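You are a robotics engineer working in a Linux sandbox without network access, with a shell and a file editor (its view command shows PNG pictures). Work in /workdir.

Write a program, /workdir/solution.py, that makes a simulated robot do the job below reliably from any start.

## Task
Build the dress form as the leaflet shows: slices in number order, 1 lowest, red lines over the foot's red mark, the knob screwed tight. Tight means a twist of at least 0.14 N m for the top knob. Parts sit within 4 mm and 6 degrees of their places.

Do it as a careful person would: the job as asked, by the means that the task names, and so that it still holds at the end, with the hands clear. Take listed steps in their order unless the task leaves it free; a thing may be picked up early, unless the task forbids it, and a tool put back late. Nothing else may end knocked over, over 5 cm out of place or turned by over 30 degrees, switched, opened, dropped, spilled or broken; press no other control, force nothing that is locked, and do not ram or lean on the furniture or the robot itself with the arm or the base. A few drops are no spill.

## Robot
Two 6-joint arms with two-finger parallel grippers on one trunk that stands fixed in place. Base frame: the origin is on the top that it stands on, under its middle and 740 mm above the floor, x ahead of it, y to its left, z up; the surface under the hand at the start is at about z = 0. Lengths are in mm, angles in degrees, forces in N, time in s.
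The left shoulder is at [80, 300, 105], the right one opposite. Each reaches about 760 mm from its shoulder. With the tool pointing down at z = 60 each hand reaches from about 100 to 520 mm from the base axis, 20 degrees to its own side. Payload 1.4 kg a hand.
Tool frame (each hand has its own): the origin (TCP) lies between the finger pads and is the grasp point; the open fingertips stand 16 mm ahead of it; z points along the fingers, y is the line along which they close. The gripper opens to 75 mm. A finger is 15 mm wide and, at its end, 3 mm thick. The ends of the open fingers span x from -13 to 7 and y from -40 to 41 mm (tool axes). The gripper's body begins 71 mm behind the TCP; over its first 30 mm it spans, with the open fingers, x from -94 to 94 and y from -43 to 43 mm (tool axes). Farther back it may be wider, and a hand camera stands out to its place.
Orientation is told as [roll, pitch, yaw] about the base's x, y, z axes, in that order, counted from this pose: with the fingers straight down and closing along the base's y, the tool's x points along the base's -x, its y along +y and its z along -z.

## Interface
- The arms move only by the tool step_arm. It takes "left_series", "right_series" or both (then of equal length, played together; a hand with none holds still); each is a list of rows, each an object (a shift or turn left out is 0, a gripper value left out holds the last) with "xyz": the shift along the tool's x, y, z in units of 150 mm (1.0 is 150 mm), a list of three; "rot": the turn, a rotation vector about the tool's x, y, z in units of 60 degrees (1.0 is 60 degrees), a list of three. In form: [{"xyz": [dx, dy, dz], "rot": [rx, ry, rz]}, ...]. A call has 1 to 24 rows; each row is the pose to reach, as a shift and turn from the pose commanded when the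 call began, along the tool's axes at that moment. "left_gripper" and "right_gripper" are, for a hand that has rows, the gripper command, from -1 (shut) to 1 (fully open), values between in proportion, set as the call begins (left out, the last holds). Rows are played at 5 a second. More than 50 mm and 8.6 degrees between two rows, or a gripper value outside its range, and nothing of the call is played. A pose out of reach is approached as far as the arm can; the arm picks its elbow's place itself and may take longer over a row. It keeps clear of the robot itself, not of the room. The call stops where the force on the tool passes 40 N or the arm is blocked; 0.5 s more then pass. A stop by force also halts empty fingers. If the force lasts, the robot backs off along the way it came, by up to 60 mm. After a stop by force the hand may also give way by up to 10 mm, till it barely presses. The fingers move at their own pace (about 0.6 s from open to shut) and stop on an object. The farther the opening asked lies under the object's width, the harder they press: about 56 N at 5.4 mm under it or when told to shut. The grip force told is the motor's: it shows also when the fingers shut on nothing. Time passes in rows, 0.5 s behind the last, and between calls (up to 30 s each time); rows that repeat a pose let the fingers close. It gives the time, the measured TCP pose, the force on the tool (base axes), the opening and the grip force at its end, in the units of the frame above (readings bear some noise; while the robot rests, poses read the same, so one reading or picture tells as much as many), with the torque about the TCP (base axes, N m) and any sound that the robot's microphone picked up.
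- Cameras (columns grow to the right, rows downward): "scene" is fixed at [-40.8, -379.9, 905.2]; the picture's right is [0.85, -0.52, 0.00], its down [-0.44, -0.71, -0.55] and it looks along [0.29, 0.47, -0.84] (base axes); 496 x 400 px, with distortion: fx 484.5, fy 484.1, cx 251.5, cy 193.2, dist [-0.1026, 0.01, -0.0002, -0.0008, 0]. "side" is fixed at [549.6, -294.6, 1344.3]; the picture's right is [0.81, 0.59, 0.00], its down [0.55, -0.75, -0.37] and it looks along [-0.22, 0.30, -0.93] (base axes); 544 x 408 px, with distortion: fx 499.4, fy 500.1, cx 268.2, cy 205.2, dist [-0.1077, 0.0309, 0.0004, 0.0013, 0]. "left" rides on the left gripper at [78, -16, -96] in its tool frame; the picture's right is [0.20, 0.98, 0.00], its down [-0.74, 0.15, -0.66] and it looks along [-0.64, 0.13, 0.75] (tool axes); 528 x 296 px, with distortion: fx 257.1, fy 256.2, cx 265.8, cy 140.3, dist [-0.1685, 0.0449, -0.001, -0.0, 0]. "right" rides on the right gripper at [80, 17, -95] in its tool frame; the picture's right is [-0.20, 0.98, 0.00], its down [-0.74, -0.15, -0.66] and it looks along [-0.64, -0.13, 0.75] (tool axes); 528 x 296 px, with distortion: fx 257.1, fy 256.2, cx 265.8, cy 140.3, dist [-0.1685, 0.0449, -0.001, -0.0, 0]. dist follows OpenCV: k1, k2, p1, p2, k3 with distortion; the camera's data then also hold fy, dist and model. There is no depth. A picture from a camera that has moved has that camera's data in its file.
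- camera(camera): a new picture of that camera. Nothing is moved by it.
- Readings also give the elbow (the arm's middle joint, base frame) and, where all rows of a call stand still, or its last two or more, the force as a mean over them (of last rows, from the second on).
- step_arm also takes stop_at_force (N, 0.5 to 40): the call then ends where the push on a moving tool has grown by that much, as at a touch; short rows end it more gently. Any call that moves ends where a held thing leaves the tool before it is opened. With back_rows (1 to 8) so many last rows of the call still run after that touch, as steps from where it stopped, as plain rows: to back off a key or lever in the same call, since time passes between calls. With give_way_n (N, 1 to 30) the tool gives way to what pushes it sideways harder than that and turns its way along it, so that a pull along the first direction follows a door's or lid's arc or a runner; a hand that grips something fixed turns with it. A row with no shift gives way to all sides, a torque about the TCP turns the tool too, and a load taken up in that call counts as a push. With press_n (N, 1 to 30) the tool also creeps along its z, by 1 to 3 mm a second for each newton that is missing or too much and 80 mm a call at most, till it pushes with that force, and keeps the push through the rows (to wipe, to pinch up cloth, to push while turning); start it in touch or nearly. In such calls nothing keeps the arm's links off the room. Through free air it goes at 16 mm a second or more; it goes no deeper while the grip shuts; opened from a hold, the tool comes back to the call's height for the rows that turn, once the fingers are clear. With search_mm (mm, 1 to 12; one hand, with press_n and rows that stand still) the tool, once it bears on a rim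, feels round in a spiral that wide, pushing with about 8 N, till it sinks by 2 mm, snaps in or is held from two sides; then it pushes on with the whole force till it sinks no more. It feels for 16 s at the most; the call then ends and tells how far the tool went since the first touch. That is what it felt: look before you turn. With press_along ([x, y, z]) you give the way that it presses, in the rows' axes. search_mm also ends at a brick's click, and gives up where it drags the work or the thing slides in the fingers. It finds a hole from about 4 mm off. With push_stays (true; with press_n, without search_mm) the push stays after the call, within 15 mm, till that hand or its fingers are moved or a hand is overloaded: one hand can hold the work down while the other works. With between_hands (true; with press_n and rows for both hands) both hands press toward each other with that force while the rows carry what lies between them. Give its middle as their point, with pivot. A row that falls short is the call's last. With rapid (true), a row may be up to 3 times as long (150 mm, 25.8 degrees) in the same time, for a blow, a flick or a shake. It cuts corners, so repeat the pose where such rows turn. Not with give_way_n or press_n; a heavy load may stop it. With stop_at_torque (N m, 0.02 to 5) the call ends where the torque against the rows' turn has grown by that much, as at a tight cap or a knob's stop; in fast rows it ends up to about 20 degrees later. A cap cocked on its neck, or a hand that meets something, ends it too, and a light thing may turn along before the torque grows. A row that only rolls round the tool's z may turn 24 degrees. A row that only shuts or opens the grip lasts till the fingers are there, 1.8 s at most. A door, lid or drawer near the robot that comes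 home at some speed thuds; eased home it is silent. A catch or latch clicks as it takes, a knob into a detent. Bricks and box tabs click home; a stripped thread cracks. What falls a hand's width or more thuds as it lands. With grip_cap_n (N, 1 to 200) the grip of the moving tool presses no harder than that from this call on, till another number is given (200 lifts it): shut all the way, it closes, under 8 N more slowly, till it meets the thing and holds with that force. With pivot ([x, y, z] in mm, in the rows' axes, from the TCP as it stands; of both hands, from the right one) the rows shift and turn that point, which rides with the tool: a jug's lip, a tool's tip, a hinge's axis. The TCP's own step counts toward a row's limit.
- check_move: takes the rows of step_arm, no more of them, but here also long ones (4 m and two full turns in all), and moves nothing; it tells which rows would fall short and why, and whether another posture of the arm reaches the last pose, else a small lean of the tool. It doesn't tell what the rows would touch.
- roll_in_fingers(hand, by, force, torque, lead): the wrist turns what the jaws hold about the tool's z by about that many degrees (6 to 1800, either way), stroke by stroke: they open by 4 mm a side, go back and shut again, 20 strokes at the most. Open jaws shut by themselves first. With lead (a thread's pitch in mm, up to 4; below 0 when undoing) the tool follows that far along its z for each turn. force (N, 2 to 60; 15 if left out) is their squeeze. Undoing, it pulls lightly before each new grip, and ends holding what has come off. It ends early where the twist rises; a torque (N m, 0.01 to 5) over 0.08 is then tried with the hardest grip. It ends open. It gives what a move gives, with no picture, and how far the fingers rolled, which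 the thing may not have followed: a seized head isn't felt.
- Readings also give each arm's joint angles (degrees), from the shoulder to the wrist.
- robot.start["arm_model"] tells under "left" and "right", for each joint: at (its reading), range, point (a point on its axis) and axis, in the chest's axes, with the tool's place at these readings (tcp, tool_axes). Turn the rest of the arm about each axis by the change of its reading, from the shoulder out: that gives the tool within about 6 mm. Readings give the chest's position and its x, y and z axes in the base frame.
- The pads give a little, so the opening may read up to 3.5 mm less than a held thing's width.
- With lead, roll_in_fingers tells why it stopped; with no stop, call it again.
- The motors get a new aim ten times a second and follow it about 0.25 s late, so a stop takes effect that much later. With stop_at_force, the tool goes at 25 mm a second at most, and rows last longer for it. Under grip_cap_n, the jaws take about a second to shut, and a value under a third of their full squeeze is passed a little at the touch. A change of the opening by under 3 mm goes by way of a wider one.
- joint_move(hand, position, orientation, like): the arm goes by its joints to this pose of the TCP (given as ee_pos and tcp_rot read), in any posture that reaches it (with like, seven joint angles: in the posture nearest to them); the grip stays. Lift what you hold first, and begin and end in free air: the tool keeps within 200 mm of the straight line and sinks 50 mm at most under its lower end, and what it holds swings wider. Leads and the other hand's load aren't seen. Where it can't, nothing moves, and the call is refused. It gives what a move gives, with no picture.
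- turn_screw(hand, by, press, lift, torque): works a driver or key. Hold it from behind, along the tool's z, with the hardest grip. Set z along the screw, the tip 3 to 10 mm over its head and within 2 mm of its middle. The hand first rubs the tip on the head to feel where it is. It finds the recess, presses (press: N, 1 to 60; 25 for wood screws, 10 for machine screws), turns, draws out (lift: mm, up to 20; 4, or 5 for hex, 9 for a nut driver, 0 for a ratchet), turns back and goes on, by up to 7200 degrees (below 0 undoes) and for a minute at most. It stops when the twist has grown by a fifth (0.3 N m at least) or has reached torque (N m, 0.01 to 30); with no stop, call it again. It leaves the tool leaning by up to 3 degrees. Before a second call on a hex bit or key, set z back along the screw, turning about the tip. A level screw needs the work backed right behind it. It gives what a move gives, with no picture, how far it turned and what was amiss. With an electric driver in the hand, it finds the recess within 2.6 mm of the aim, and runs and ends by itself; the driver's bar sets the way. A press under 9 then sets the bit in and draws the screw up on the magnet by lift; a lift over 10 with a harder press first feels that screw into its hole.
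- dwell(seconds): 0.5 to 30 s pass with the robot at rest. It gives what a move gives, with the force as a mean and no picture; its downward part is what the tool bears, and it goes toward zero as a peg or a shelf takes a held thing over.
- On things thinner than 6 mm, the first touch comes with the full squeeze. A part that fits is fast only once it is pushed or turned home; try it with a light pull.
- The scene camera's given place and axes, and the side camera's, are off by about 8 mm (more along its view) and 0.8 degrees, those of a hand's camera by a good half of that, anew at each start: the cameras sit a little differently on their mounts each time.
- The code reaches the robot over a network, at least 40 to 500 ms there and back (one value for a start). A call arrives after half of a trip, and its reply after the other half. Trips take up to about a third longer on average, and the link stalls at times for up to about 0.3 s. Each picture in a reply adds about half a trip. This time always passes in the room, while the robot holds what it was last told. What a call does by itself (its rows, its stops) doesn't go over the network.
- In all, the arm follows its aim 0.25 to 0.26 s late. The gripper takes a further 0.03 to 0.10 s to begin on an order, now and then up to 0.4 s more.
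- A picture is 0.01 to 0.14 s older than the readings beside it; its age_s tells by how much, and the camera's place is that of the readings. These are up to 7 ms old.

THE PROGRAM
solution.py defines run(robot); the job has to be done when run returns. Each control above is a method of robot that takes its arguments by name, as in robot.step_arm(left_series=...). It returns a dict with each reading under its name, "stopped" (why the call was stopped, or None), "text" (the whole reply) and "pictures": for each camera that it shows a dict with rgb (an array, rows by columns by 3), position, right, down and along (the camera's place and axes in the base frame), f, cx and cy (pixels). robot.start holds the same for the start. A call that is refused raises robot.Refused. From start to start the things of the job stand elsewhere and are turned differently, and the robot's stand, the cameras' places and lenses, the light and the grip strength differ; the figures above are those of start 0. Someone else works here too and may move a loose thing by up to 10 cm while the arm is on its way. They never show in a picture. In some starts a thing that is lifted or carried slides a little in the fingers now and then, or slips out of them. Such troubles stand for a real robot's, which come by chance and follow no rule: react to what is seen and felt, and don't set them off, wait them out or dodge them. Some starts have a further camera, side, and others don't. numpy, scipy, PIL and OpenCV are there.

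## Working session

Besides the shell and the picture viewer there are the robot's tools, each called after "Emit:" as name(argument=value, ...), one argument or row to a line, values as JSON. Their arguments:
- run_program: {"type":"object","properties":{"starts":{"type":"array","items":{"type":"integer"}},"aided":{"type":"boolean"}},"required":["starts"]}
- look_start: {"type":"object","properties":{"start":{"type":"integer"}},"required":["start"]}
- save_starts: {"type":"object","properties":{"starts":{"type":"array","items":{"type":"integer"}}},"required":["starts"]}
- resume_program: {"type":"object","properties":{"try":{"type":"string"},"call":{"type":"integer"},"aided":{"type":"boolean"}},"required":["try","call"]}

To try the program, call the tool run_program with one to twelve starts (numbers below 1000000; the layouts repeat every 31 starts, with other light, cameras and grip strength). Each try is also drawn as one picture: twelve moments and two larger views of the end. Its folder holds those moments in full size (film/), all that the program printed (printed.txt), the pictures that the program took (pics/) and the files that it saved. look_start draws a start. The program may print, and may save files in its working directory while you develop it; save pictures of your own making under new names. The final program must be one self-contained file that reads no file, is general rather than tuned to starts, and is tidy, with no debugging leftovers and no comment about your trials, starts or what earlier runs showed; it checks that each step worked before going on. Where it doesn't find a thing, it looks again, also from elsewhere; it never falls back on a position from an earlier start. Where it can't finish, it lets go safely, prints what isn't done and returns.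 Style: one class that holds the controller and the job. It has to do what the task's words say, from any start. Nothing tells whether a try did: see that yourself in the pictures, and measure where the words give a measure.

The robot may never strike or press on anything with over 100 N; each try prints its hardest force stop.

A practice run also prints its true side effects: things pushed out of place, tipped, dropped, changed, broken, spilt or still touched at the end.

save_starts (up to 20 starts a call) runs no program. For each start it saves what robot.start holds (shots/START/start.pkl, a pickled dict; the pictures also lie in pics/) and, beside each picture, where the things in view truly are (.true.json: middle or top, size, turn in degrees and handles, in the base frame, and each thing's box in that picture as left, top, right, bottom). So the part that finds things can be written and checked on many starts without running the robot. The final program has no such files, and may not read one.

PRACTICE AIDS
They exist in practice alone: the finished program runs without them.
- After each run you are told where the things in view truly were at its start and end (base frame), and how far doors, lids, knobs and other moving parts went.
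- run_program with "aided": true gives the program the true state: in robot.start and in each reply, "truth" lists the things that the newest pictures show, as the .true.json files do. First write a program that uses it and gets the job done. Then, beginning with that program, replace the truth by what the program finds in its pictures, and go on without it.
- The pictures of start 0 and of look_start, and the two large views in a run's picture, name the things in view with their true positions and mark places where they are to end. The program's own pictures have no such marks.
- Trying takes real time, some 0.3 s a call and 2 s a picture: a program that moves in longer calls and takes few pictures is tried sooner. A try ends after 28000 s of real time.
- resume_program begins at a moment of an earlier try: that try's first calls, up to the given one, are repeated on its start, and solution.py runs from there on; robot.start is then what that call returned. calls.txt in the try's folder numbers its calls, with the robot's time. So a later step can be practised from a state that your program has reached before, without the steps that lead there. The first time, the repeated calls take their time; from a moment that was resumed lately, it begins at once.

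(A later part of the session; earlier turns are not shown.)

```bash
cd /workdir; ls; wc -l src/*
```

```text
ba.py
base.py
bexp.py
build.py
c1.py
c2.py
c3.py
c4.py
cal0.pkl
cal0.py
calx.py
cam.py
cov.py
d1.py
d2.py
d3.py
d4.py
d5.py
d6.py
dbg.py
dev.py
ed.py
exp.py
fal.py
fri.py
fri2.py
fri3.py
g1.py
g2.py
g3.py
g4.py
gat.py
k0.py
k1.py
k2.py
kin.py
lay.py
laydraw.py
lg.py
log.pkl
mock.py
mont.py
pics
runs
s1.py
shots
solution.py
src
start0
t1.py
t10.py
t11.py
t12.py
t13.py
t14.py
t15.py
t16.py
t17.py
t18.py
t19.py
t2.py
t20.py
t21.py
t22.py
t23.py
t24.py
t25.py
t26.py
t27.py
t28.py
t29.py
t3.py
t30.py
t31.py
t32.py
t33.py
t34.py
t35.py
t36.py
t37.py
t4.py
t5.py
t6.py
t7.py
t8.py
t9.py
v
   115 src/a_head.py
    69 src/ab_parts.py
   128 src/b_shapes.py
   316 src/c_arm.py
   242 src/d_see.py
   353 src/e_find.py
   250 src/f_plan.py
   517 src/g_job.py
  1990 total
```

```bash
cd /workdir; cat src/a_head.py src/ab_parts.py src/b_shapes.py
```

```text
"""Builds the dress form: stem, hem plate, slices 1 to 9, neck and collar go on the rod, then the knob.

Lengths are in mm and angles in degrees. The arms' readings are some millimetres and degrees off, so
a Kalman filter learns each arm's errors, together with the places of the parts, from the edges that
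the hand cameras see. All planning is done in that corrected frame.
"""
import contextlib
import itertools
from types import SimpleNamespace

import cv2
import numpy as np
from scipy import ndimage
from scipy.spatial import cKDTree
from scipy.spatial.transform import Rotation

SIDE = {"left": 1, "right": -1}
JOINT_LOW = np.array([-148., -88, 2, -88, 2, -118])
JOINT_HIGH = np.array([173., 118, 175, 88, 178, 118])
JOINT_LEVERS = np.array([7, 8, 6, 4, 3.5, 2.2])     # rough mm of motion a degree
MOST_ASTRAY = 56.0                                  # a tool farther than this from its command counts as blocked
FINGERS_DOWN = np.diag([-1., 1, -1])
WRIST_TO_TCP = np.array([44, 0, 166.3])
UP = np.array([0., 0, 1])
FULL_OPEN = 75.0
GENTLE_GRIP, FULL_GRIP = 20, 200                    # caps on the grip force in N
ROOM_CORNER, ROOM_SIZE, ROOM_CELL = np.array([-96., -600, 0]), np.array([864, 1504, 400]), 8

# Joint angles that keep an arm out of the way, and those from which its camera overlooks the table.
PARKED = np.array([-60., -5, 70, 60, 90, 0])
SURVEY = np.array([
    [45, -10, 85, 76, 60, 100], [25, 5, 69, 76, 45, 95], [0, -12, 93, 76, 45, 105], [-25, 5, 73, 76, 40, 100],
    [-50, -10, 88, 76, 45, 95], [-75, 10, 68, 76, 40, 100], [-60, -5, 83, 76, 135, -105],
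    [-40, 10, 65, 76, 135, -100], [-15, -10, 88, 76, 135, -100], [10, 5, 69, 76, 140, -95],
    [35, -5, 83, 76, 135, -105], [55, 10, 66, 76, 135, -100]], float)

# Spread of an arm's unknown errors, in the order of the filter's state.
ARM_ERRORS = np.concatenate([
    [0.8, 0.8, 0.8, 3.5, 3.5, 3.5],         # joint offsets
    [4.0, 4.0, 4.0, 0.5, 0.5, 0.5],         # camera mount: shift, turn
    [5.0, 5.0, 5.0, 0.7, 1.0, 0.01],        # arm base: shift, turn
    [0.01, 0.1, 0.1, 1.0, 1.0, 1.0],        # sag per N m of gravity load
    [0.12, 0.05, 0.05, 0.05, 0.05, 0.1],    # play, to the side of the last motion
    [0.01, 0.05, 0.05, 0.15, 0.15, 0.15],   # play, to the side of the gravity load
    [0.06, 0.05, 0.05, 0.1, 0.1, 0.1],      # what is left over, which holds only near one posture
])

# The hand as balls in the tool frame: x, y, z, radius. The fingers' y counts from the pad outward.
FINGER_BALLS = np.array([[4.5, 1, 13.5, 3], [-2.5, 1, 13.5, 3], [4.5, 0.5, 5, 4], [-7, 0.5, 5, 4], [3, 0.5, -5, 6],
                         [-13, 0.5, -5, 6], [0, 1.5, -18, 9], [-19, 1.5, -18, 9], [-3, 5, -36, 13], [-25, 5, -36, 13],
                         [-5, 10, -56, 16], [-32, 10, -56, 16], [-58, 10, -64, 14]])
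BODY_BALLS = np.array([[x, y, -78, 19] for x in (-7, -36, -65) for y in (-30, 0, 30)]
                      + [[-84, 0, -92, 19]] + [[-44, 0, z, 35] for z in (-110, -140, -170, -200)], float)
CAMERA_BALLS = np.array([[5, -6, -121, 11], [25, -9, -120, 11], [45, -12, -119, 11], [65, -15, -117, 11],
                         [91, -18, -110, 20]], float)

# The arms' bases with their plates, and the camera pole, as upright cylinders: x, y, radius, height.
BASE_POSTS = [(60, y + shift, radius, height) for y in (300, -300)
              for shift, radius, height in ((0, 67, 118), (-68, 55, 48), (68, 55, 48))]
ROBOT_POSTS = BASE_POSTS + [(0, 0, 52, 50), (0, 0, 44, 68), (0, 0, 32, 125), (-3, 0, 26, 1000)]


class Trouble(Exception):
    """A step did not work."""


def rot(axis, angle):
    """Rotation matrices about x, y or z (axis 0, 1 or 2) for an array of angles."""
    angle = np.radians(angle)
    i, j = (axis + 1) % 3, (axis + 2) % 3
    matrix = np.zeros(np.shape(angle) + (3, 3))
    matrix[..., axis, axis] = 1
    matrix[..., i, i] = matrix[..., j, j] = np.cos(angle)
    matrix[..., j, i] = np.sin(angle)
    matrix[..., i, j] = -np.sin(angle)
    return matrix


def from_rotvec(vector):
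    return Rotation.from_rotvec(vector, degrees=True).as_matrix()


def to_rotvec(matrix):
    return Rotation.from_matrix(matrix).as_rotvec(degrees=True)


def apply(matrix, vector):
    return (matrix @ np.asarray(vector, float)[..., None])[..., 0]


def inverse(matrix):
    return np.swapaxes(matrix, -1, -2)


def wrap(angle):
    return (angle + 180) % 360 - 180


def length(vector):
    return np.linalg.norm(vector, axis=-1)


def unit(vector):
    return vector / (length(vector)[..., None] + 1e-12)


def bearing(vector):
    return np.degrees(np.arctan2(vector[..., 1], vector[..., 0]))


def hand_axes(heading, tilt):
    """Tool axes with a level closing line and the fingers tilted from straight down toward the heading."""
    return rot(2, heading) @ rot(1, -np.asarray(tilt)) @ FINGERS_DOWN




SLICES = [f"slice {number}" for number in range(1, 10)]
PARTS = ["stem", "hem plate"] + SLICES + ["neck", "collar", "knob"]
THINGS = ["foot"] + PARTS
TAPERED = SLICES[7:]                                # a hard grip would ride up their sides
REVERSIBLE = ["stem", "hem plate", "neck", "collar"]  # both their ends are alike

# Turned things: radius and height along the outline, from the lower rim to the top's hole or middle.
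PROFILES = {
    "foot": [(52, 0), (53.3, 8), (52.7, 12.2), (19.8, 13), (17, 20), (0.1, 20)],
    "stem": [(16, 0), (16, 4), (11.7, 9.2), (13, 15.8), (11.8, 24.9), (15.6, 25.9), (16, 32), (5.8, 32)],
    "hem plate": [(26.5, 0), (26.6, 9), (5.9, 9)],
    "neck": [(12.9, 0), (13.1, 18), (5.8, 18)],
    "collar": [(14.6, 0), (14.7, 9), (6, 9)],
    "knob": [(11.5, 0), (12.7, 17.5), (11, 20.4), (3.7, 25.9), (0.1, 27)],
}
# The rod: half width and height of its square shaft and lead-in, then radius and height of its round stud.
SHAFT = [(4, 20), (4, 234), (2.5, 240)]
STUD = [(2.5, 240.5), (2.5, 249.7)]
ROD_TOP = 250.0
FOOT_MARK = [(-9.7, -27.6, 13.3), (9.7, -27.6, 13.3), (0, -51.2, 13.3)]

# The torso at every half slice, from below: half length, depth to the red line's side, depth behind.
TORSO = np.array([
    (40.9, 25.4, 27.5), (42.5, 26.7, 28.8), (43.1, 27.1, 29.7), (42.2, 27.1, 28.6), (41.2, 26.5, 28.4),
    (38.3, 25.2, 25.5), (35.1, 24.0, 23.1), (31.7, 21.8, 20.8), (29.5, 20.8, 19.7), (30.3, 21.5, 19.7),
    (31.4, 23.0, 20.7), (33.2, 26.7, 22.0), (35.5, 30.0, 22.6), (37.1, 29.0, 23.4), (38.5, 28.0, 24.3),
    (41.5, 24.2, 23.2), (43.6, 20.3, 22.3), (38.3, 17.6, 19.6), (25.2, 15.6, 16.9)])
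TORSO_ROUNDNESS = 2.4
SLICE_HEIGHT = 17.0
SLICE_HOLE = 4.3

# The pen strokes of the numbers 1 to 9, which stand on both ends of a slice's top.
NUMBERS = [
    [[(-4.7, 5.2), (-0.2, 6.8), (-0.2, -6.3)], [(-4.3, -6.3), (4.5, -6.3)]],
    [[(-4.8, 3.3), (-3.8, 5.7), (-0.4, 6.7), (2.9, 5.7), (3.8, 3), (2.6, 0.5), (-3.2, -3.7), (-4.8, -6.3),
      (4.2, -6.3)]],
    [[(-4.3, 4), (-3.2, 6.2), (-0.2, 6.8), (2.8, 6), (3.8, 3.7), (2.3, 1.2), (-1, 0.5), (2.7, -0.2), (4.2, -2.8),
      (3, -5.5), (-0.2, -6.3), (-3.3, -5.7), (-4.7, -3.3)]],
    [[(2.2, -6.3), (2.2, 6.8), (-4.8, -3), (4.8, -3)]],
    [[(3.7, 6.7), (-3.5, 6.7), (-4, 0.5), (0, 1.7), (3.2, 0.3), (4.3, -2.5), (3, -5.5), (-0.2, -6.3), (-3.2, -5.7),
      (-4.5, -3.8)]],
    [[(0.2, 3.3), (-1.8, 4.7), (-4.1, 3.5), (-5.1, -0.2), (-4.1, -3.5), (-2, -4.5), (0, -3.5), (0.7, -1.3),
      (-0.1, 0.7), (-2, 1.3), (-4.6, -0.2)], [(4, -3.8), (4, -4.3)]],
    [[(-4.5, 6.7), (4.3, 6.7), (1, 1.2), (-1, -3.3), (-1.5, -6.3)]],
    [[(0, 0.5), (3, 1.3), (4, 3.7), (3, 6), (0, 6.7), (-3, 6), (-4, 3.7), (-3, 1.3), (3.2, -0.5), (4.3, -3.2),
      (3.2, -5.8), (0, -6.5), (-3.2, -5.8), (-4.3, -3.2), (-3.2, -0.5), (0, 0.5)]],
    [[(0.3, 0.3), (-2.5, -1.3), (-4.7, -0.5), (-5.3, 1.7), (-4.5, 3.8), (-2.5, 4.7), (-0.3, 3.7), (0.5, 0.3),
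      (-0.3, -3.2), (-2.5, -4.3), (-4.8, -3.2)], [(3.7, -3.5), (3.7, -4)]],
]

# A finger's sections along the tool's z: z, x of the near and the far side, inner and outer y of the near side.
FINGER = np.array([(-60, 8.5, -52, 1.4, 24), (-55.1, 8.6, -45.5, 2, 24), (-13.7, 8.7, -25.8, 0.2, 6.7),
                   (14.1, 7.6, -5.3, -0.1, 2.3)])

# Grips: how far over a part's base the fingertips end, the way in, and the tilts from straight down to try.
TIP_HEIGHTS = {"stem": 8.0, "hem plate": 1.0, "collar": 1.0}
FOOT_GRIP_HEIGHT = 215.0
FOOT_LIFT = 45.0
ROD_OPENING = 48.0
ROD_APPROACH = 32.0
APPROACH = 60.0
ROD_TILTS = np.array([32., 35, 38, 41, 44])
ROD_TRIES = [(0, 0, 0), (0, 0, 0), (-2, 0, 0), (2, 0, 0), (0, 2, 0), (0, -2, 0), (-4, 0, 0), (4, 0, 0)]
KNOB_STARTED = 8.5   # gap to the collar under which the stud is in the knob's hole
KNOB_STEP = 7.0
KNOB_TWIST = 0.2     # N m beyond the idle reading, well over the 0.14 that count as tight
TABLE_TILTS = np.array([-28., -18, -9, 0, 10, 20, 28, 35, 42])


class DressFormBuilder:
    """Finds the parts, plans the arms' moves and builds the dress form."""

    def __init__(self, robot):
        self.robot = robot
        self.reading = dict(robot.start)
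        self.random = np.random.default_rng(0)
        self.way = {hand: np.zeros(6) for hand in SIDE}
        self.aim = {hand: self.joints(hand) for hand in SIDE}
        self.aim_lost = set()
        self.snags = {hand: [] for hand in SIDE}
        self.shapes = self.make_shapes()
        self.patterns = self.make_patterns()
        self.held = {hand: None for hand in SIDE}
        self.stacked = []
        self.known = set()
        self.first_scores = {}
        self.builder = self.table = self.room = self.first_places = None
        self.start_filter()

    # ---------------------------------------------------------------- shapes

    @staticmethod
    def mesh(rings, marks=()):
        """Faces and edges of a body given by counter-clockwise rings from below, and the edges of its marks.

        An edge has two ends, two normals, and a kind: smooth (0), sharp (1) or dark on its left (2).
        The spans tell where the pads meet the body, for every 5 degrees of the hand's heading.
        """
        steps = np.ceil(length(np.diff(rings, axis=0)).max(1) / 4).astype(int)
        rings = np.concatenate([rings[:1] * [0, 0, 1]] + [np.linspace(low, high, count, endpoint=False)
                                                          for low, high, count in zip(rings, rings[1:], steps)]
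                               + [rings[-1:], rings[-1:] * 0 + rings[-1].mean(0) - 0.01 * UP])
        ahead = np.roll(rings, -1, 1)
        faces = np.stack([rings[:-1], ahead[:-1], ahead[1:], rings[1:]], 2)
        normals = unit(np.cross(faces[:, :, 2] - faces[:, :, 0], faces[:, :, 3] - faces[:, :, 1]))
        edges = np.concatenate([np.stack([rings[1:-1], ahead[1:-1], normals[:-1], normals[1:]], 2),
                                np.stack([rings[1:-2], rings[2:-1], np.roll(normals, 1, 1)[1:-1], normals[1:-1]], 2)])
        kinds = ((edges[:, :, 2] * edges[:, :, 3]).sum(-1) < 0.7).astype(int)
        kinds[len(rings) - 3] = 1
        drawn = [np.stack([mark, np.roll(mark, -1, 0), 0 * mark + UP, 0 * mark + UP], 1) for mark in marks]
        turned = rings.reshape(-1, 3) @ rot(2, np.arange(0, 360, 5))
        across = turned[..., 1] * (np.abs(turned[..., 0]) < 8)
        return SimpleNamespace(faces=faces.reshape(-1, 4, 3), normals=normals.reshape(-1, 3),
                               spans=np.c_[across.min(1), across.max(1)],
                               edges=np.concatenate([edges.reshape(-1, 4, 3)] + drawn),
                               kinds=np.concatenate([kinds.ravel(), np.full(sum(map(len, marks)), 2)]),
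                               height=rings[..., 2].max(), radius=length(rings[..., :2]).max())

    @staticmethod
    def torso_ring(size):
        angle = np.radians(np.arange(0, 360, 6))
        circle = np.stack([np.cos(angle), np.sin(angle)], -1)
        oval = circle / ((np.abs(circle) ** TORSO_ROUNDNESS).sum(-1, keepdims=True)) ** (1 / TORSO_ROUNDNESS)
        return oval * np.where(oval < 0, size[:2], size[::2])

    @staticmethod
    def ink(number):
        """The marks on a slice's top at 10 pixels a mm, y growing with the row: 1 black, 2 red."""
        half_length, front, _ = TORSO[2 * number]
        image = np.zeros((1001, 1001), np.uint8)
        for end, stroke in itertools.product((-1, 1), NUMBERS[number - 1]):
            line = 500 + 10 * (np.array(stroke) + [end * (half_length + SLICE_HOLE) / 2, 0])
            cv2.polylines(image, [np.round(line).astype(np.int32)], False, 1, 15 if number in (6, 9) else 20)
        hole = round(10 * SLICE_HOLE)
        image[500 - hole:501 + hole, 500 - hole:501 + hole] = 1
        image[500 - round(10 * front):410, 487:514] = 2
        return image

    def make_shapes(self):
        def level(ring, height):
            return np.c_[ring, np.full(len(ring), height)]

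        shapes = {}
        for name, profile in PROFILES.items():
            circle = rot(2, np.arange(0, 360, 5 if name == "foot" else 10))[:, :2, 0]
            corners = np.array(FOOT_MARK, float)
            marks = [np.linspace(corners, np.roll(corners, -1, 0), 17)[1:-1].swapaxes(0, 1).reshape(-1, 3)]
            shapes[name] = self.mesh(np.array([level(radius * circle, z) for radius, z in profile]),
                                     marks if name == "foot" else ())
        for number, name in enumerate(SLICES, 1):
            sizes = np.vander(np.linspace(0, 2, 5), 3) @ np.polyfit(range(3), TORSO[2 * number - 2:2 * number + 1], 2)
            rings = [level(self.torso_ring(size), z) for size, z in zip(sizes, np.linspace(0, SLICE_HEIGHT, 5))]
            outlines = cv2.findContours(self.ink(number), cv2.RETR_LIST, cv2.CHAIN_APPROX_NONE)[0]
            marks = [level(outline[::-14, 0] / 10 - 50, SLICE_HEIGHT) for outline in outlines]
            shapes[name] = self.mesh(np.array(rings + [rings[-1] * [0.05, 0.05, 1]]), marks)
            shapes[name].kinds[length(shapes[name].edges[:, 0, :2]) < 3] = 0
        circle = rot(2, np.arange(15, 360, 30))[:, :2, 0]
        square = circle / np.abs(circle).max(1, keepdims=True)
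        shapes["rod"] = self.mesh(np.array([level(half * square, z - ROD_TOP) for half, z in SHAFT]
                                           + [level(radius * circle, z - ROD_TOP) for radius, z in STUD]))
        heights = shapes["rod"].edges[:, :2, 2] + ROD_TOP
        shapes["rod"].kinds[heights.max(1) > SHAFT[1][1]] = 0
        shapes["rod"].kinds[np.isclose(heights, SHAFT[1][1]).all(1)] = 1
        for side in (1, -1):
            shapes["finger", side] = self.mesh(np.array([
                level(np.array([(near, inner), (near, outer), (far, outer), (far, 0)])[::side] * [1, side], z)
                for z, near, far, inner, outer in FINGER]))
            shapes["finger", side].kinds[:] = 0
        return shapes

    @staticmethod
    def markings(colour):
        """Fine detail in brightness and in redness, from a view from above at 1.5 mm a pixel."""
        tone = np.log(colour + 0.08)
        tone = np.dstack([tone[..., 1], 1.5 * (tone[..., 0] - tone[..., 1])])
        return np.tanh(8 * (cv2.GaussianBlur(tone, (0, 0), 0.5) - cv2.GaussianBlur(tone, (0, 0), 2)))

    def make_patterns(self):
        """Each slice's markings at every 5 degrees of yaw, and the weight of each pixel."""
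        patterns, weights = [], []
        for number in range(1, 10):
            top, counted = (cv2.fillPoly(np.zeros((1001, 1001), np.uint8),
                                         [np.int32(500.5 + 10 * self.torso_ring(size))], 1)
                            for size in (TORSO[2 * number], np.maximum(TORSO[2 * number], [34, 19, 19]) - 2))
            colours = np.float32([(0.72, 0.62, 0.48), (0.9, 0.8, 0.62), (0.25, 0.22, 0.18), (0.8, 0.2, 0.15)])
            image = cv2.GaussianBlur(np.dstack([colours[top + self.ink(number)], counted]), (0, 0), 11)
            for yaw in range(0, 360, 5):
                turn = 15 * rot(2, -yaw)[:2, :2]
                small = cv2.warpAffine(image, np.c_[turn, 500 - turn @ [32, 32]], (65, 65),
                                       flags=cv2.WARP_INVERSE_MAP, borderMode=cv2.BORDER_REPLICATE)
                weights.append(np.repeat(small[..., 3].ravel(), 2))
                pattern = self.markings(small[..., :3]).ravel()
                patterns.append(pattern * weights[-1] / np.sqrt(pattern ** 2 @ weights[-1]))
        return np.array(patterns), np.array(weights)
```

```bash
cd /workdir; cat src/c_arm.py
```

```text
    # ---------------------------------------------------------------- kinematics

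    @staticmethod
    def chain(hand, q):
        """Nominal TCP, tool axes, joint centres (shoulder to wrist) and wrist link axes at joint angles q."""
        side = SIDE[hand]
        plane = rot(2, -side * q[..., 0])
        shoulder = np.array([60, 300 * side, 105]) + apply(plane, [20, 0, 0])
        elbow = shoulder + apply(plane @ rot(1, q[..., 1]), [0, 0, 264])
        fourth = elbow + apply(plane @ rot(1, q[..., 1] + q[..., 2] - 90), [245, 0, 60])
        link = plane @ rot(1, q[..., 1] + q[..., 2] + q[..., 3] - 180)
        wrist = fourth + apply(link, [0, 0, -74])
        axes = link @ rot(0, side * (q[..., 4] - 90)) @ rot(2, side * q[..., 5]) @ FINGERS_DOWN
        return wrist + apply(axes, WRIST_TO_TCP), axes, (shoulder, elbow, fourth, wrist), link

    @staticmethod
    def nominal_joints(hand, point, axes):
        """Joint angles of the nominal arm for a pose; a pose too far away gets an elbow beyond its range."""
        side = SIDE[hand]
        wrist = point - apply(axes, WRIST_TO_TCP) - [60, 300 * side, 105]
        plane = bearing(wrist)
        turn = rot(2, -plane) @ axes @ FINGERS_DOWN
        pitch = np.arctan2(turn[..., 0, 2], turn[..., 2, 2])
        out = length(wrist[..., :2]) - 20 + 74 * np.sin(pitch)
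        up = wrist[..., 2] + 74 * np.cos(pitch)
        span = np.hypot(out, up)
        upper = np.arctan2(out, up) - np.arccos(np.clip((span ** 2 + 6071) / (528 * span), -1, 1))
        fore = np.degrees(np.arctan2(60, 245) - np.arctan2(up - 264 * np.cos(upper), out - 264 * np.sin(upper)))
        upper = np.degrees(upper)
        return np.stack([-side * plane, upper, wrap(fore - upper) + 90 - 90 * (span > 513),
                         wrap(np.degrees(pitch) - fore + 90),
                         90 + side * np.degrees(np.arcsin(np.clip(-turn[..., 1, 2], -1, 1))),
                         side * np.degrees(np.arctan2(turn[..., 1, 0], turn[..., 1, 1]))], -1)

    def gravity_load(self, hand, q):
        """Rough torque of the arm's own weight about each joint, in N m."""
        side = SIDE[hand]
        point, axes, (shoulder, elbow, fourth, wrist), link = self.chain(hand, q)
        masses = [(1.4, (shoulder + elbow) / 2), (1.0, (elbow + fourth) / 2), (0.45, fourth), (0.4, wrist),
                  (0.9, point + apply(axes, [-35, 0, -90]))]
        joints = [(shoulder, link[..., 1], 0), (elbow, link[..., 1], 1), (fourth, link[..., 1], 3),
                  (wrist, side * link[..., 0], 4), (wrist, -side * axes[..., 2], 4)]
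        loads = [np.zeros(q.shape[:-1])]
        for centre, axis, first in joints:
            lever = sum(mass * (place - centre) for mass, place in masses[first:])
            loads.append(9.81e-3 * (lever[..., 0] * axis[..., 1] - lever[..., 1] * axis[..., 0]))
        return np.stack(loads, -1)

    def joint_errors(self, hand, q, errors, way=0):
        load = self.gravity_load(hand, q)
        return (errors[..., :6] + errors[..., 18:24] * load + errors[..., 24:30] * way
                + errors[..., 30:36] * np.tanh(load / 0.1) + errors[..., 36:42])

    def true_chain(self, hand, q, errors=None, way=0):
        """Like chain, but where the arm truly is when its joints read q."""
        errors = self.errors(hand) if errors is None else errors
        point, axes, centres, link = self.chain(hand, q + self.joint_errors(hand, q, errors, way))
        base, lean = np.array([60, 300 * SIDE[hand], 0]), from_rotvec(errors[..., 15:18])
        point, *centres = [base + errors[..., 12:15] + apply(lean, p - base) for p in (point, *centres)]
        return point, lean @ axes, centres, lean @ link

    def joints_for(self, hand, point, axes):
        """The joint readings at which the tool truly has this pose."""
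        errors = self.errors(hand)
        base, lean = np.array([60, 300 * SIDE[hand], 0]), from_rotvec(errors[15:18])
        q = self.nominal_joints(hand, base + apply(lean.T, point - base - errors[12:15]), lean.T @ axes)
        return q - self.joint_errors(hand, q - errors[:6], errors)

    def joint_room(self, hand, q):
        """Degrees left to the nearest limit, of the readings or of the true angles."""
        true = q + self.joint_errors(hand, q, self.errors(hand))
        return np.minimum(np.minimum(q, true) - JOINT_LOW, JOINT_HIGH - np.maximum(q, true)).min(-1)

    def read_pose(self, hand):
        turn = Rotation.from_euler("xyz", self.reading[hand + "_tcp_rot"], degrees=True).as_matrix()
        return np.array(self.reading[hand + "_ee_pos"], float), turn @ FINGERS_DOWN

    def joints(self, hand):
        """The joint readings, worked out from the finer pose reading unless the arm is in another posture."""
        told = np.delete(self.reading[hand + "_joint angles"], 2)
        q = self.nominal_joints(hand, *self.read_pose(hand))
        return q if np.abs(q - told).max() < 2 else told

    def pose(self, hand):
        return self.true_chain(hand, self.joints(hand), way=self.way[hand])[:2]

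    def opening(self, hand):
        return self.reading[hand + "_grip_width"]

    # ---------------------------------------------------------------- clearance and routes

    def balls(self, hand, q, opening, load=None):
        """Centres and radii of balls round the arm: fingers and load first, then hand, wrist and links."""
        point, axes, (shoulder, elbow, fourth, wrist), link = self.true_chain(hand, q)
        finger = FINGER_BALLS + [0, opening / 2, 0, 0]
        local = [finger, finger * [1, -1, 1, 1], CAMERA_BALLS * [1, SIDE[hand], 1, 1], BODY_BALLS]
        local = np.vstack(local if load is None else [load] + local)
        links = [(wrist + apply(link, [55, 0, 0]), 40), (fourth + apply(link, [55, 0, -30]), 38), (fourth, 48)]
        links += [(elbow + (fourth - elbow) * part, 42) for part in (0.8, 0.6, 0.4, 0.2)]
        links += [(shoulder + (elbow - shoulder) * part, 60 if part == 1 else 42) for part in (1, 0.8, 0.6, 0.4, 0.2)]
        centres = np.concatenate([point[..., None, :] + local[:, :3] @ inverse(axes),
                                  np.stack([centre for centre, _ in links], -2)], -2)
        return centres, np.concatenate([local[:, 3], [radius for _, radius in links]])

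    def clearance(self, hand, q, opening, load=None, skip=(), low=False, other_at=None):
        """Least gap between the arm and all else. With low, fingertips and load may come down to the table."""
        centres, radii = self.balls(hand, q, opening, load)
        tips = np.arange(len(radii)) < 2 * len(FINGER_BALLS) + (0 if load is None else len(load))
        gap = centres[..., 2] - radii + 100 * (low & tips)
        posts = self.posts(skip)
        across = np.maximum(length(centres[..., None, :2] - posts[:, :2]) - posts[:, 2], 0)
        above = np.maximum(centres[..., None, 2] - posts[:, 3], 0)
        to_posts = np.hypot(across, above) - radii[:, None]
        to_posts[..., -9:, :len(BASE_POSTS)] = np.inf
        gap = np.minimum(gap, to_posts.min(-1))
        cells = np.moveaxis((centres - ROOM_CORNER) / ROOM_CELL, -1, 0)
        gap = np.minimum(gap, ndimage.map_coordinates(self.room, cells, order=1, mode="nearest") - radii)
        other = self.other(hand)
        far, far_radii = self.balls(other, self.joints(other) if other_at is None else other_at, FULL_OPEN)
        big = far_radii > 18
        to_other = (length(centres[..., None, :] - far[big]) - far_radii[big]).min(-1) - radii - 25
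        to_self = (length(centres[..., :-9, None, :] - centres[..., None, -5:, :]) - radii[-5:]).min(-1) - radii[:-9]
        # The wrist has to stay out in front of the base's axis, where the posture is unique.
        wrist = self.chain(hand, q)[2][3] - [60, 300 * SIDE[hand], 0]
        out = apply(rot(2, SIDE[hand] * q[..., 0]), wrist)[..., 0]
        return np.min([gap.min(-1), to_other.min(-1), to_self.min(-1) - 5, out - 40, 8 * self.slack(hand, q)], 0)

    def slack(self, hand, q, sag=0):
        """How much farther the tool, sagging so far, may be from its command before the arm counts as blocked."""
        return MOST_ASTRAY - length(self.true_chain(hand, q)[0] - np.multiply.outer(sag, UP) - self.chain(hand, q)[0])

    def margin(self, hand, points, axes, opening, skip=()):
        """The least room, in mm or half degrees, along paths of poses (the last axis), the other arm parked."""
        q = self.joints_for(hand, points, axes)
        margin = np.array(2 * self.joint_room(hand, q).min(-1) - 2)
        within = margin > -2
        reached = q[within]
        gaps = [self.clearance(hand, reached[first:first + 200], opening, None, skip, True, PARKED).min(-1)
                for first in range(0, len(reached), 200)]
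        margin[within] = np.minimum(margin[within], np.concatenate(gaps + [[]]))
        for snag in self.snags[hand]:
            margin = np.minimum(margin, length((q - snag) * JOINT_LEVERS).min(-1) / 5 - 5)
        return margin - 100 * ~within

    def route(self, hand, goal, opening, load=None):
        """Joint-space corners of a free way to the goal, found by two random trees; None if there is none."""
        start = self.joints(hand)
        gaps = self.clearance(hand, np.array([start, goal]), opening, load)

        def apart(a, b):
            return length((b - a) * JOINT_LEVERS)

        def free(a, b, ample=22):
            path = np.linspace(a, b, int(apart(a, b) / 12) + 2)
            wanted = np.minimum(gaps[0] + 0.15 * apart(path, start), gaps[1] + 0.15 * apart(path, goal)) - 2
            return bool((self.clearance(hand, path, opening, load) > np.minimum(wanted, ample)).all())

        def taut(corners):
            for _ in range(60):
                k = self.random.integers(len(corners) - 2) + 1
                before, corner, after = corners[k - 1:k + 2]
                if free(before, after) and len(corners) > 3:
                    del corners[k]
                    continue
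                nearer = corner + self.random.random() * ((before + after) / 2 - corner) * self.random.integers(2, size=6)
                if free(before, nearer, 30) and free(nearer, after, 30):
                    corners[k] = nearer
            return corners[1:]

        if free(start, goal):
            return [goal]
        trees = [[[start]], [[goal]]]
        for attempt in range(1500):
            grown, met = trees[attempt % 2], trees[1 - attempt % 2]
            aim = start + (goal - start) * self.random.random() + self.random.normal(0, [20, 25, 25, 30, 25, 30])
            aim = np.clip(aim, JOINT_LOW + 12, JOINT_HIGH - 12)
            branch = min(grown, key=lambda way: apart(way[-1], aim))
            aim = branch[-1] + (aim - branch[-1]) * min(1, 250 / apart(branch[-1], aim))
            if not free(branch[-1], aim):
                continue
            grown.append(branch + [aim])
            partner = min(met, key=lambda way: apart(way[-1], aim))
            if free(aim, partner[-1]):
                return taut((grown[-1] + partner[::-1])[::1 - 2 * (attempt % 2)])
        return None

    # ---------------------------------------------------------------- moving

    def note(self, reply):
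        """Takes in a reply's readings and keeps track of the way that each joint last turned."""
        before = {hand: self.joints(hand) for hand in SIDE}
        self.reading.update(reply)
        for hand in SIDE:
            self.way[hand] = np.clip(self.way[hand] + (self.joints(hand) - before[hand]) / 0.12, -1, 1)
        return reply

    def play(self, hand, path, opening=None, **options):
        """Commands joint readings, one a row. Tells whether the arm got to the end without a stop."""
        path = np.atleast_2d(path)
        for first in range(0, len(path), 24):
            part = path[first:first + 24]
            here, here_axes = self.chain(hand, self.aim[hand])[:2]
            points, axes = self.chain(hand, part)[:2]
            rows = [{"xyz": (shift / 150).tolist(), "rot": (turn / 60).tolist()}
                    for shift, turn in zip((points - here) @ here_axes, to_rotvec(here_axes.T @ axes))]
            grip = {} if opening is None else {hand + "_gripper": float(np.clip(opening / 37.5 - 1, -1, 1))}
            reply = self.note(self.robot.step_arm(**{hand + "_series": rows}, **grip, **options))
            if reply["stopped"] or any("out of reach" in key for key in reply):
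                self.aim[hand] = self.joints(hand)
                self.aim_lost.add(hand)
                self.snags[hand].append(self.aim[hand])
                return False
            self.aim[hand] = part[-1]
            if len(part) > 1:
                last_step = part[-1] - part[-2]
                self.way[hand] = np.where(np.abs(last_step) > 0.3, np.sign(last_step), self.way[hand])
        return True

    def rows_between(self, hand, start, goal, stride):
        """Joint readings from start to goal, the tool moving by at most stride and 7 degrees a row."""
        fine = np.linspace(start, goal, 30)
        points, axes = self.chain(hand, fine)[:2]
        turns = length(to_rotvec(inverse(axes[:-1]) @ axes[1:]))
        count = 29 * max(length(np.diff(points, axis=0)).max() / stride, turns.max() / 7, np.abs(goal - start).max() / 290)
        return np.linspace(start, goal, int(count) + 2)[1:]

    def travel(self, hand, goal, opening=None):
        """Goes to joint readings through free air."""
        for _ in range(3):
            load = self.load_balls(hand)
            corners = self.route(hand, goal, max(self.opening(hand), opening or 0), load)
            if corners and self.follow(hand, corners, 42 if load is None else 30, opening):
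                if hand in self.aim_lost:
                    self.renew_aim(hand)
                return
            if self.pose(hand)[0][2] < 300:
                self.rise(hand, self.pose(hand)[0][2] + 30)
        raise Trouble(f"the {hand} arm found no free way")

    def follow(self, hand, corners, stride, opening=None):
        """Commands straight lines between joint readings, however far the arm trails. Tells whether it got through."""
        corners = [self.aim[hand], *corners]
        arrived = self.play(hand, np.vstack([self.rows_between(hand, a, b, stride)
                                             for a, b in zip(corners, corners[1:])]), opening)
        self.feel_load(hand)
        return arrived

    def trace(self, hand, points, axes, stride):
        """Commands the same motion as that through these poses, from where the tool was last sent."""
        path = self.joints_for(hand, points, axes)
        if not self.follow(hand, path[1:] + self.aim[hand] - path[0], stride):
            raise Trouble(f"the {hand} arm was stopped")

    def renew_aim(self, hand):
        """After a stop the commanded pose is known only roughly; a joint move sets it outright."""
        point, axes = self.chain(hand, self.aim[hand])[:2]
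        angles = Rotation.from_matrix(axes @ FINGERS_DOWN).as_euler("xyz", degrees=True)
        with contextlib.suppress(self.robot.Refused):
            self.note(self.robot.joint_move(hand=hand, position=point.tolist(), orientation=angles.tolist(),
                                            like=list(self.reading[hand + "_joint angles"])))
            self.aim_lost.discard(hand)

    def slide(self, hand, point, axes=None, stride=15, lag=4):
        """Moves the tool along a straight line, the command leading it by its present lag, up to so many mm."""
        here, here_axes = self.pose(hand)
        turn = np.zeros(3) if axes is None else to_rotvec(here_axes.T @ axes)
        count = int(max(length(point - here) / stride, length(turn) / 5)) + 1
        parts = np.arange(count + 1)[:, None] / count
        path = self.joints_for(hand, here + parts * (point - here), here_axes @ from_rotvec(parts * turn))
        path += self.joints(hand) - path[0]
        if self.joint_room(hand, path[1:]).min() < -1.5:
            raise Trouble(f"a pose is out of the {hand} arm's reach")
        (sent, read), (sent_axes, read_axes) = self.chain(hand, np.array([self.aim[hand], path[0]]))[:2]
        trailing = length(np.r_[sent - read, 1.5 * to_rotvec(sent_axes @ read_axes.T), 0.01])
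        way = np.clip(self.way[hand] + (path[-1] - path[max(count - 3, 0)]) / 0.3, -1, 1)
        lead = (self.aim[hand] - path[0]) * min(1, lag / trailing) + 0.12 * (way - self.way[hand])
        if not self.follow(hand, np.vstack([path[1:], path[-1]]) + lead, 40):
            raise Trouble(f"the {hand} arm was stopped")

    def settle(self, hand, point, axes, within=0.7):
        """Corrects the pose until friction leaves no more than a small error."""
        for _ in range(4):
            here, here_axes = self.pose(hand)
            if length(point - here) < within and length(to_rotvec(here_axes.T @ axes)) < 0.8:
                break
            self.slide(hand, point, axes, lag=7)

    def grip(self, hand, opening, force=FULL_GRIP):
        """Sets the fingers, the arm at rest, and waits for them."""
        self.play(hand, [self.aim[hand]] * (4 if force == FULL_GRIP else 6), opening, grip_cap_n=force)

    def rise(self, hand, height):
        """Lifts the tool straight up, tilting it outward no more than the arm needs."""
        here, axes = self.pose(hand)
        radial = rot(2, self.radial(hand, here))
        leans = radial @ rot(1, -np.arange(70.0)) @ radial.T @ axes
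        path = [self.aim[hand]]
        for z in np.linspace(here[2], height, int((height - here[2]) / 12) + 2)[1:]:
            q = self.joints_for(hand, np.r_[here[:2], z], leans)
            goal = q[np.argmax(np.minimum(self.joint_room(hand, q), np.clip((z - here[2] - 30) / 10, 0.5, 10)))]
            path.extend(self.rows_between(hand, path[-1], goal, 30))
        self.play(hand, path[1:])
        self.feel_load(hand)

    def use(self, hand):
        """Gets the other arm out of this one's way."""
        if length(self.aim[self.other(hand)] - PARKED) > 3:
            self.travel(self.other(hand), PARKED)

    @staticmethod
    def radial(hand, point):
        return bearing(point[..., :2] - [60, 300 * SIDE[hand]])

    @staticmethod
    def other(hand):
        return "left" if hand == "right" else "right"
```

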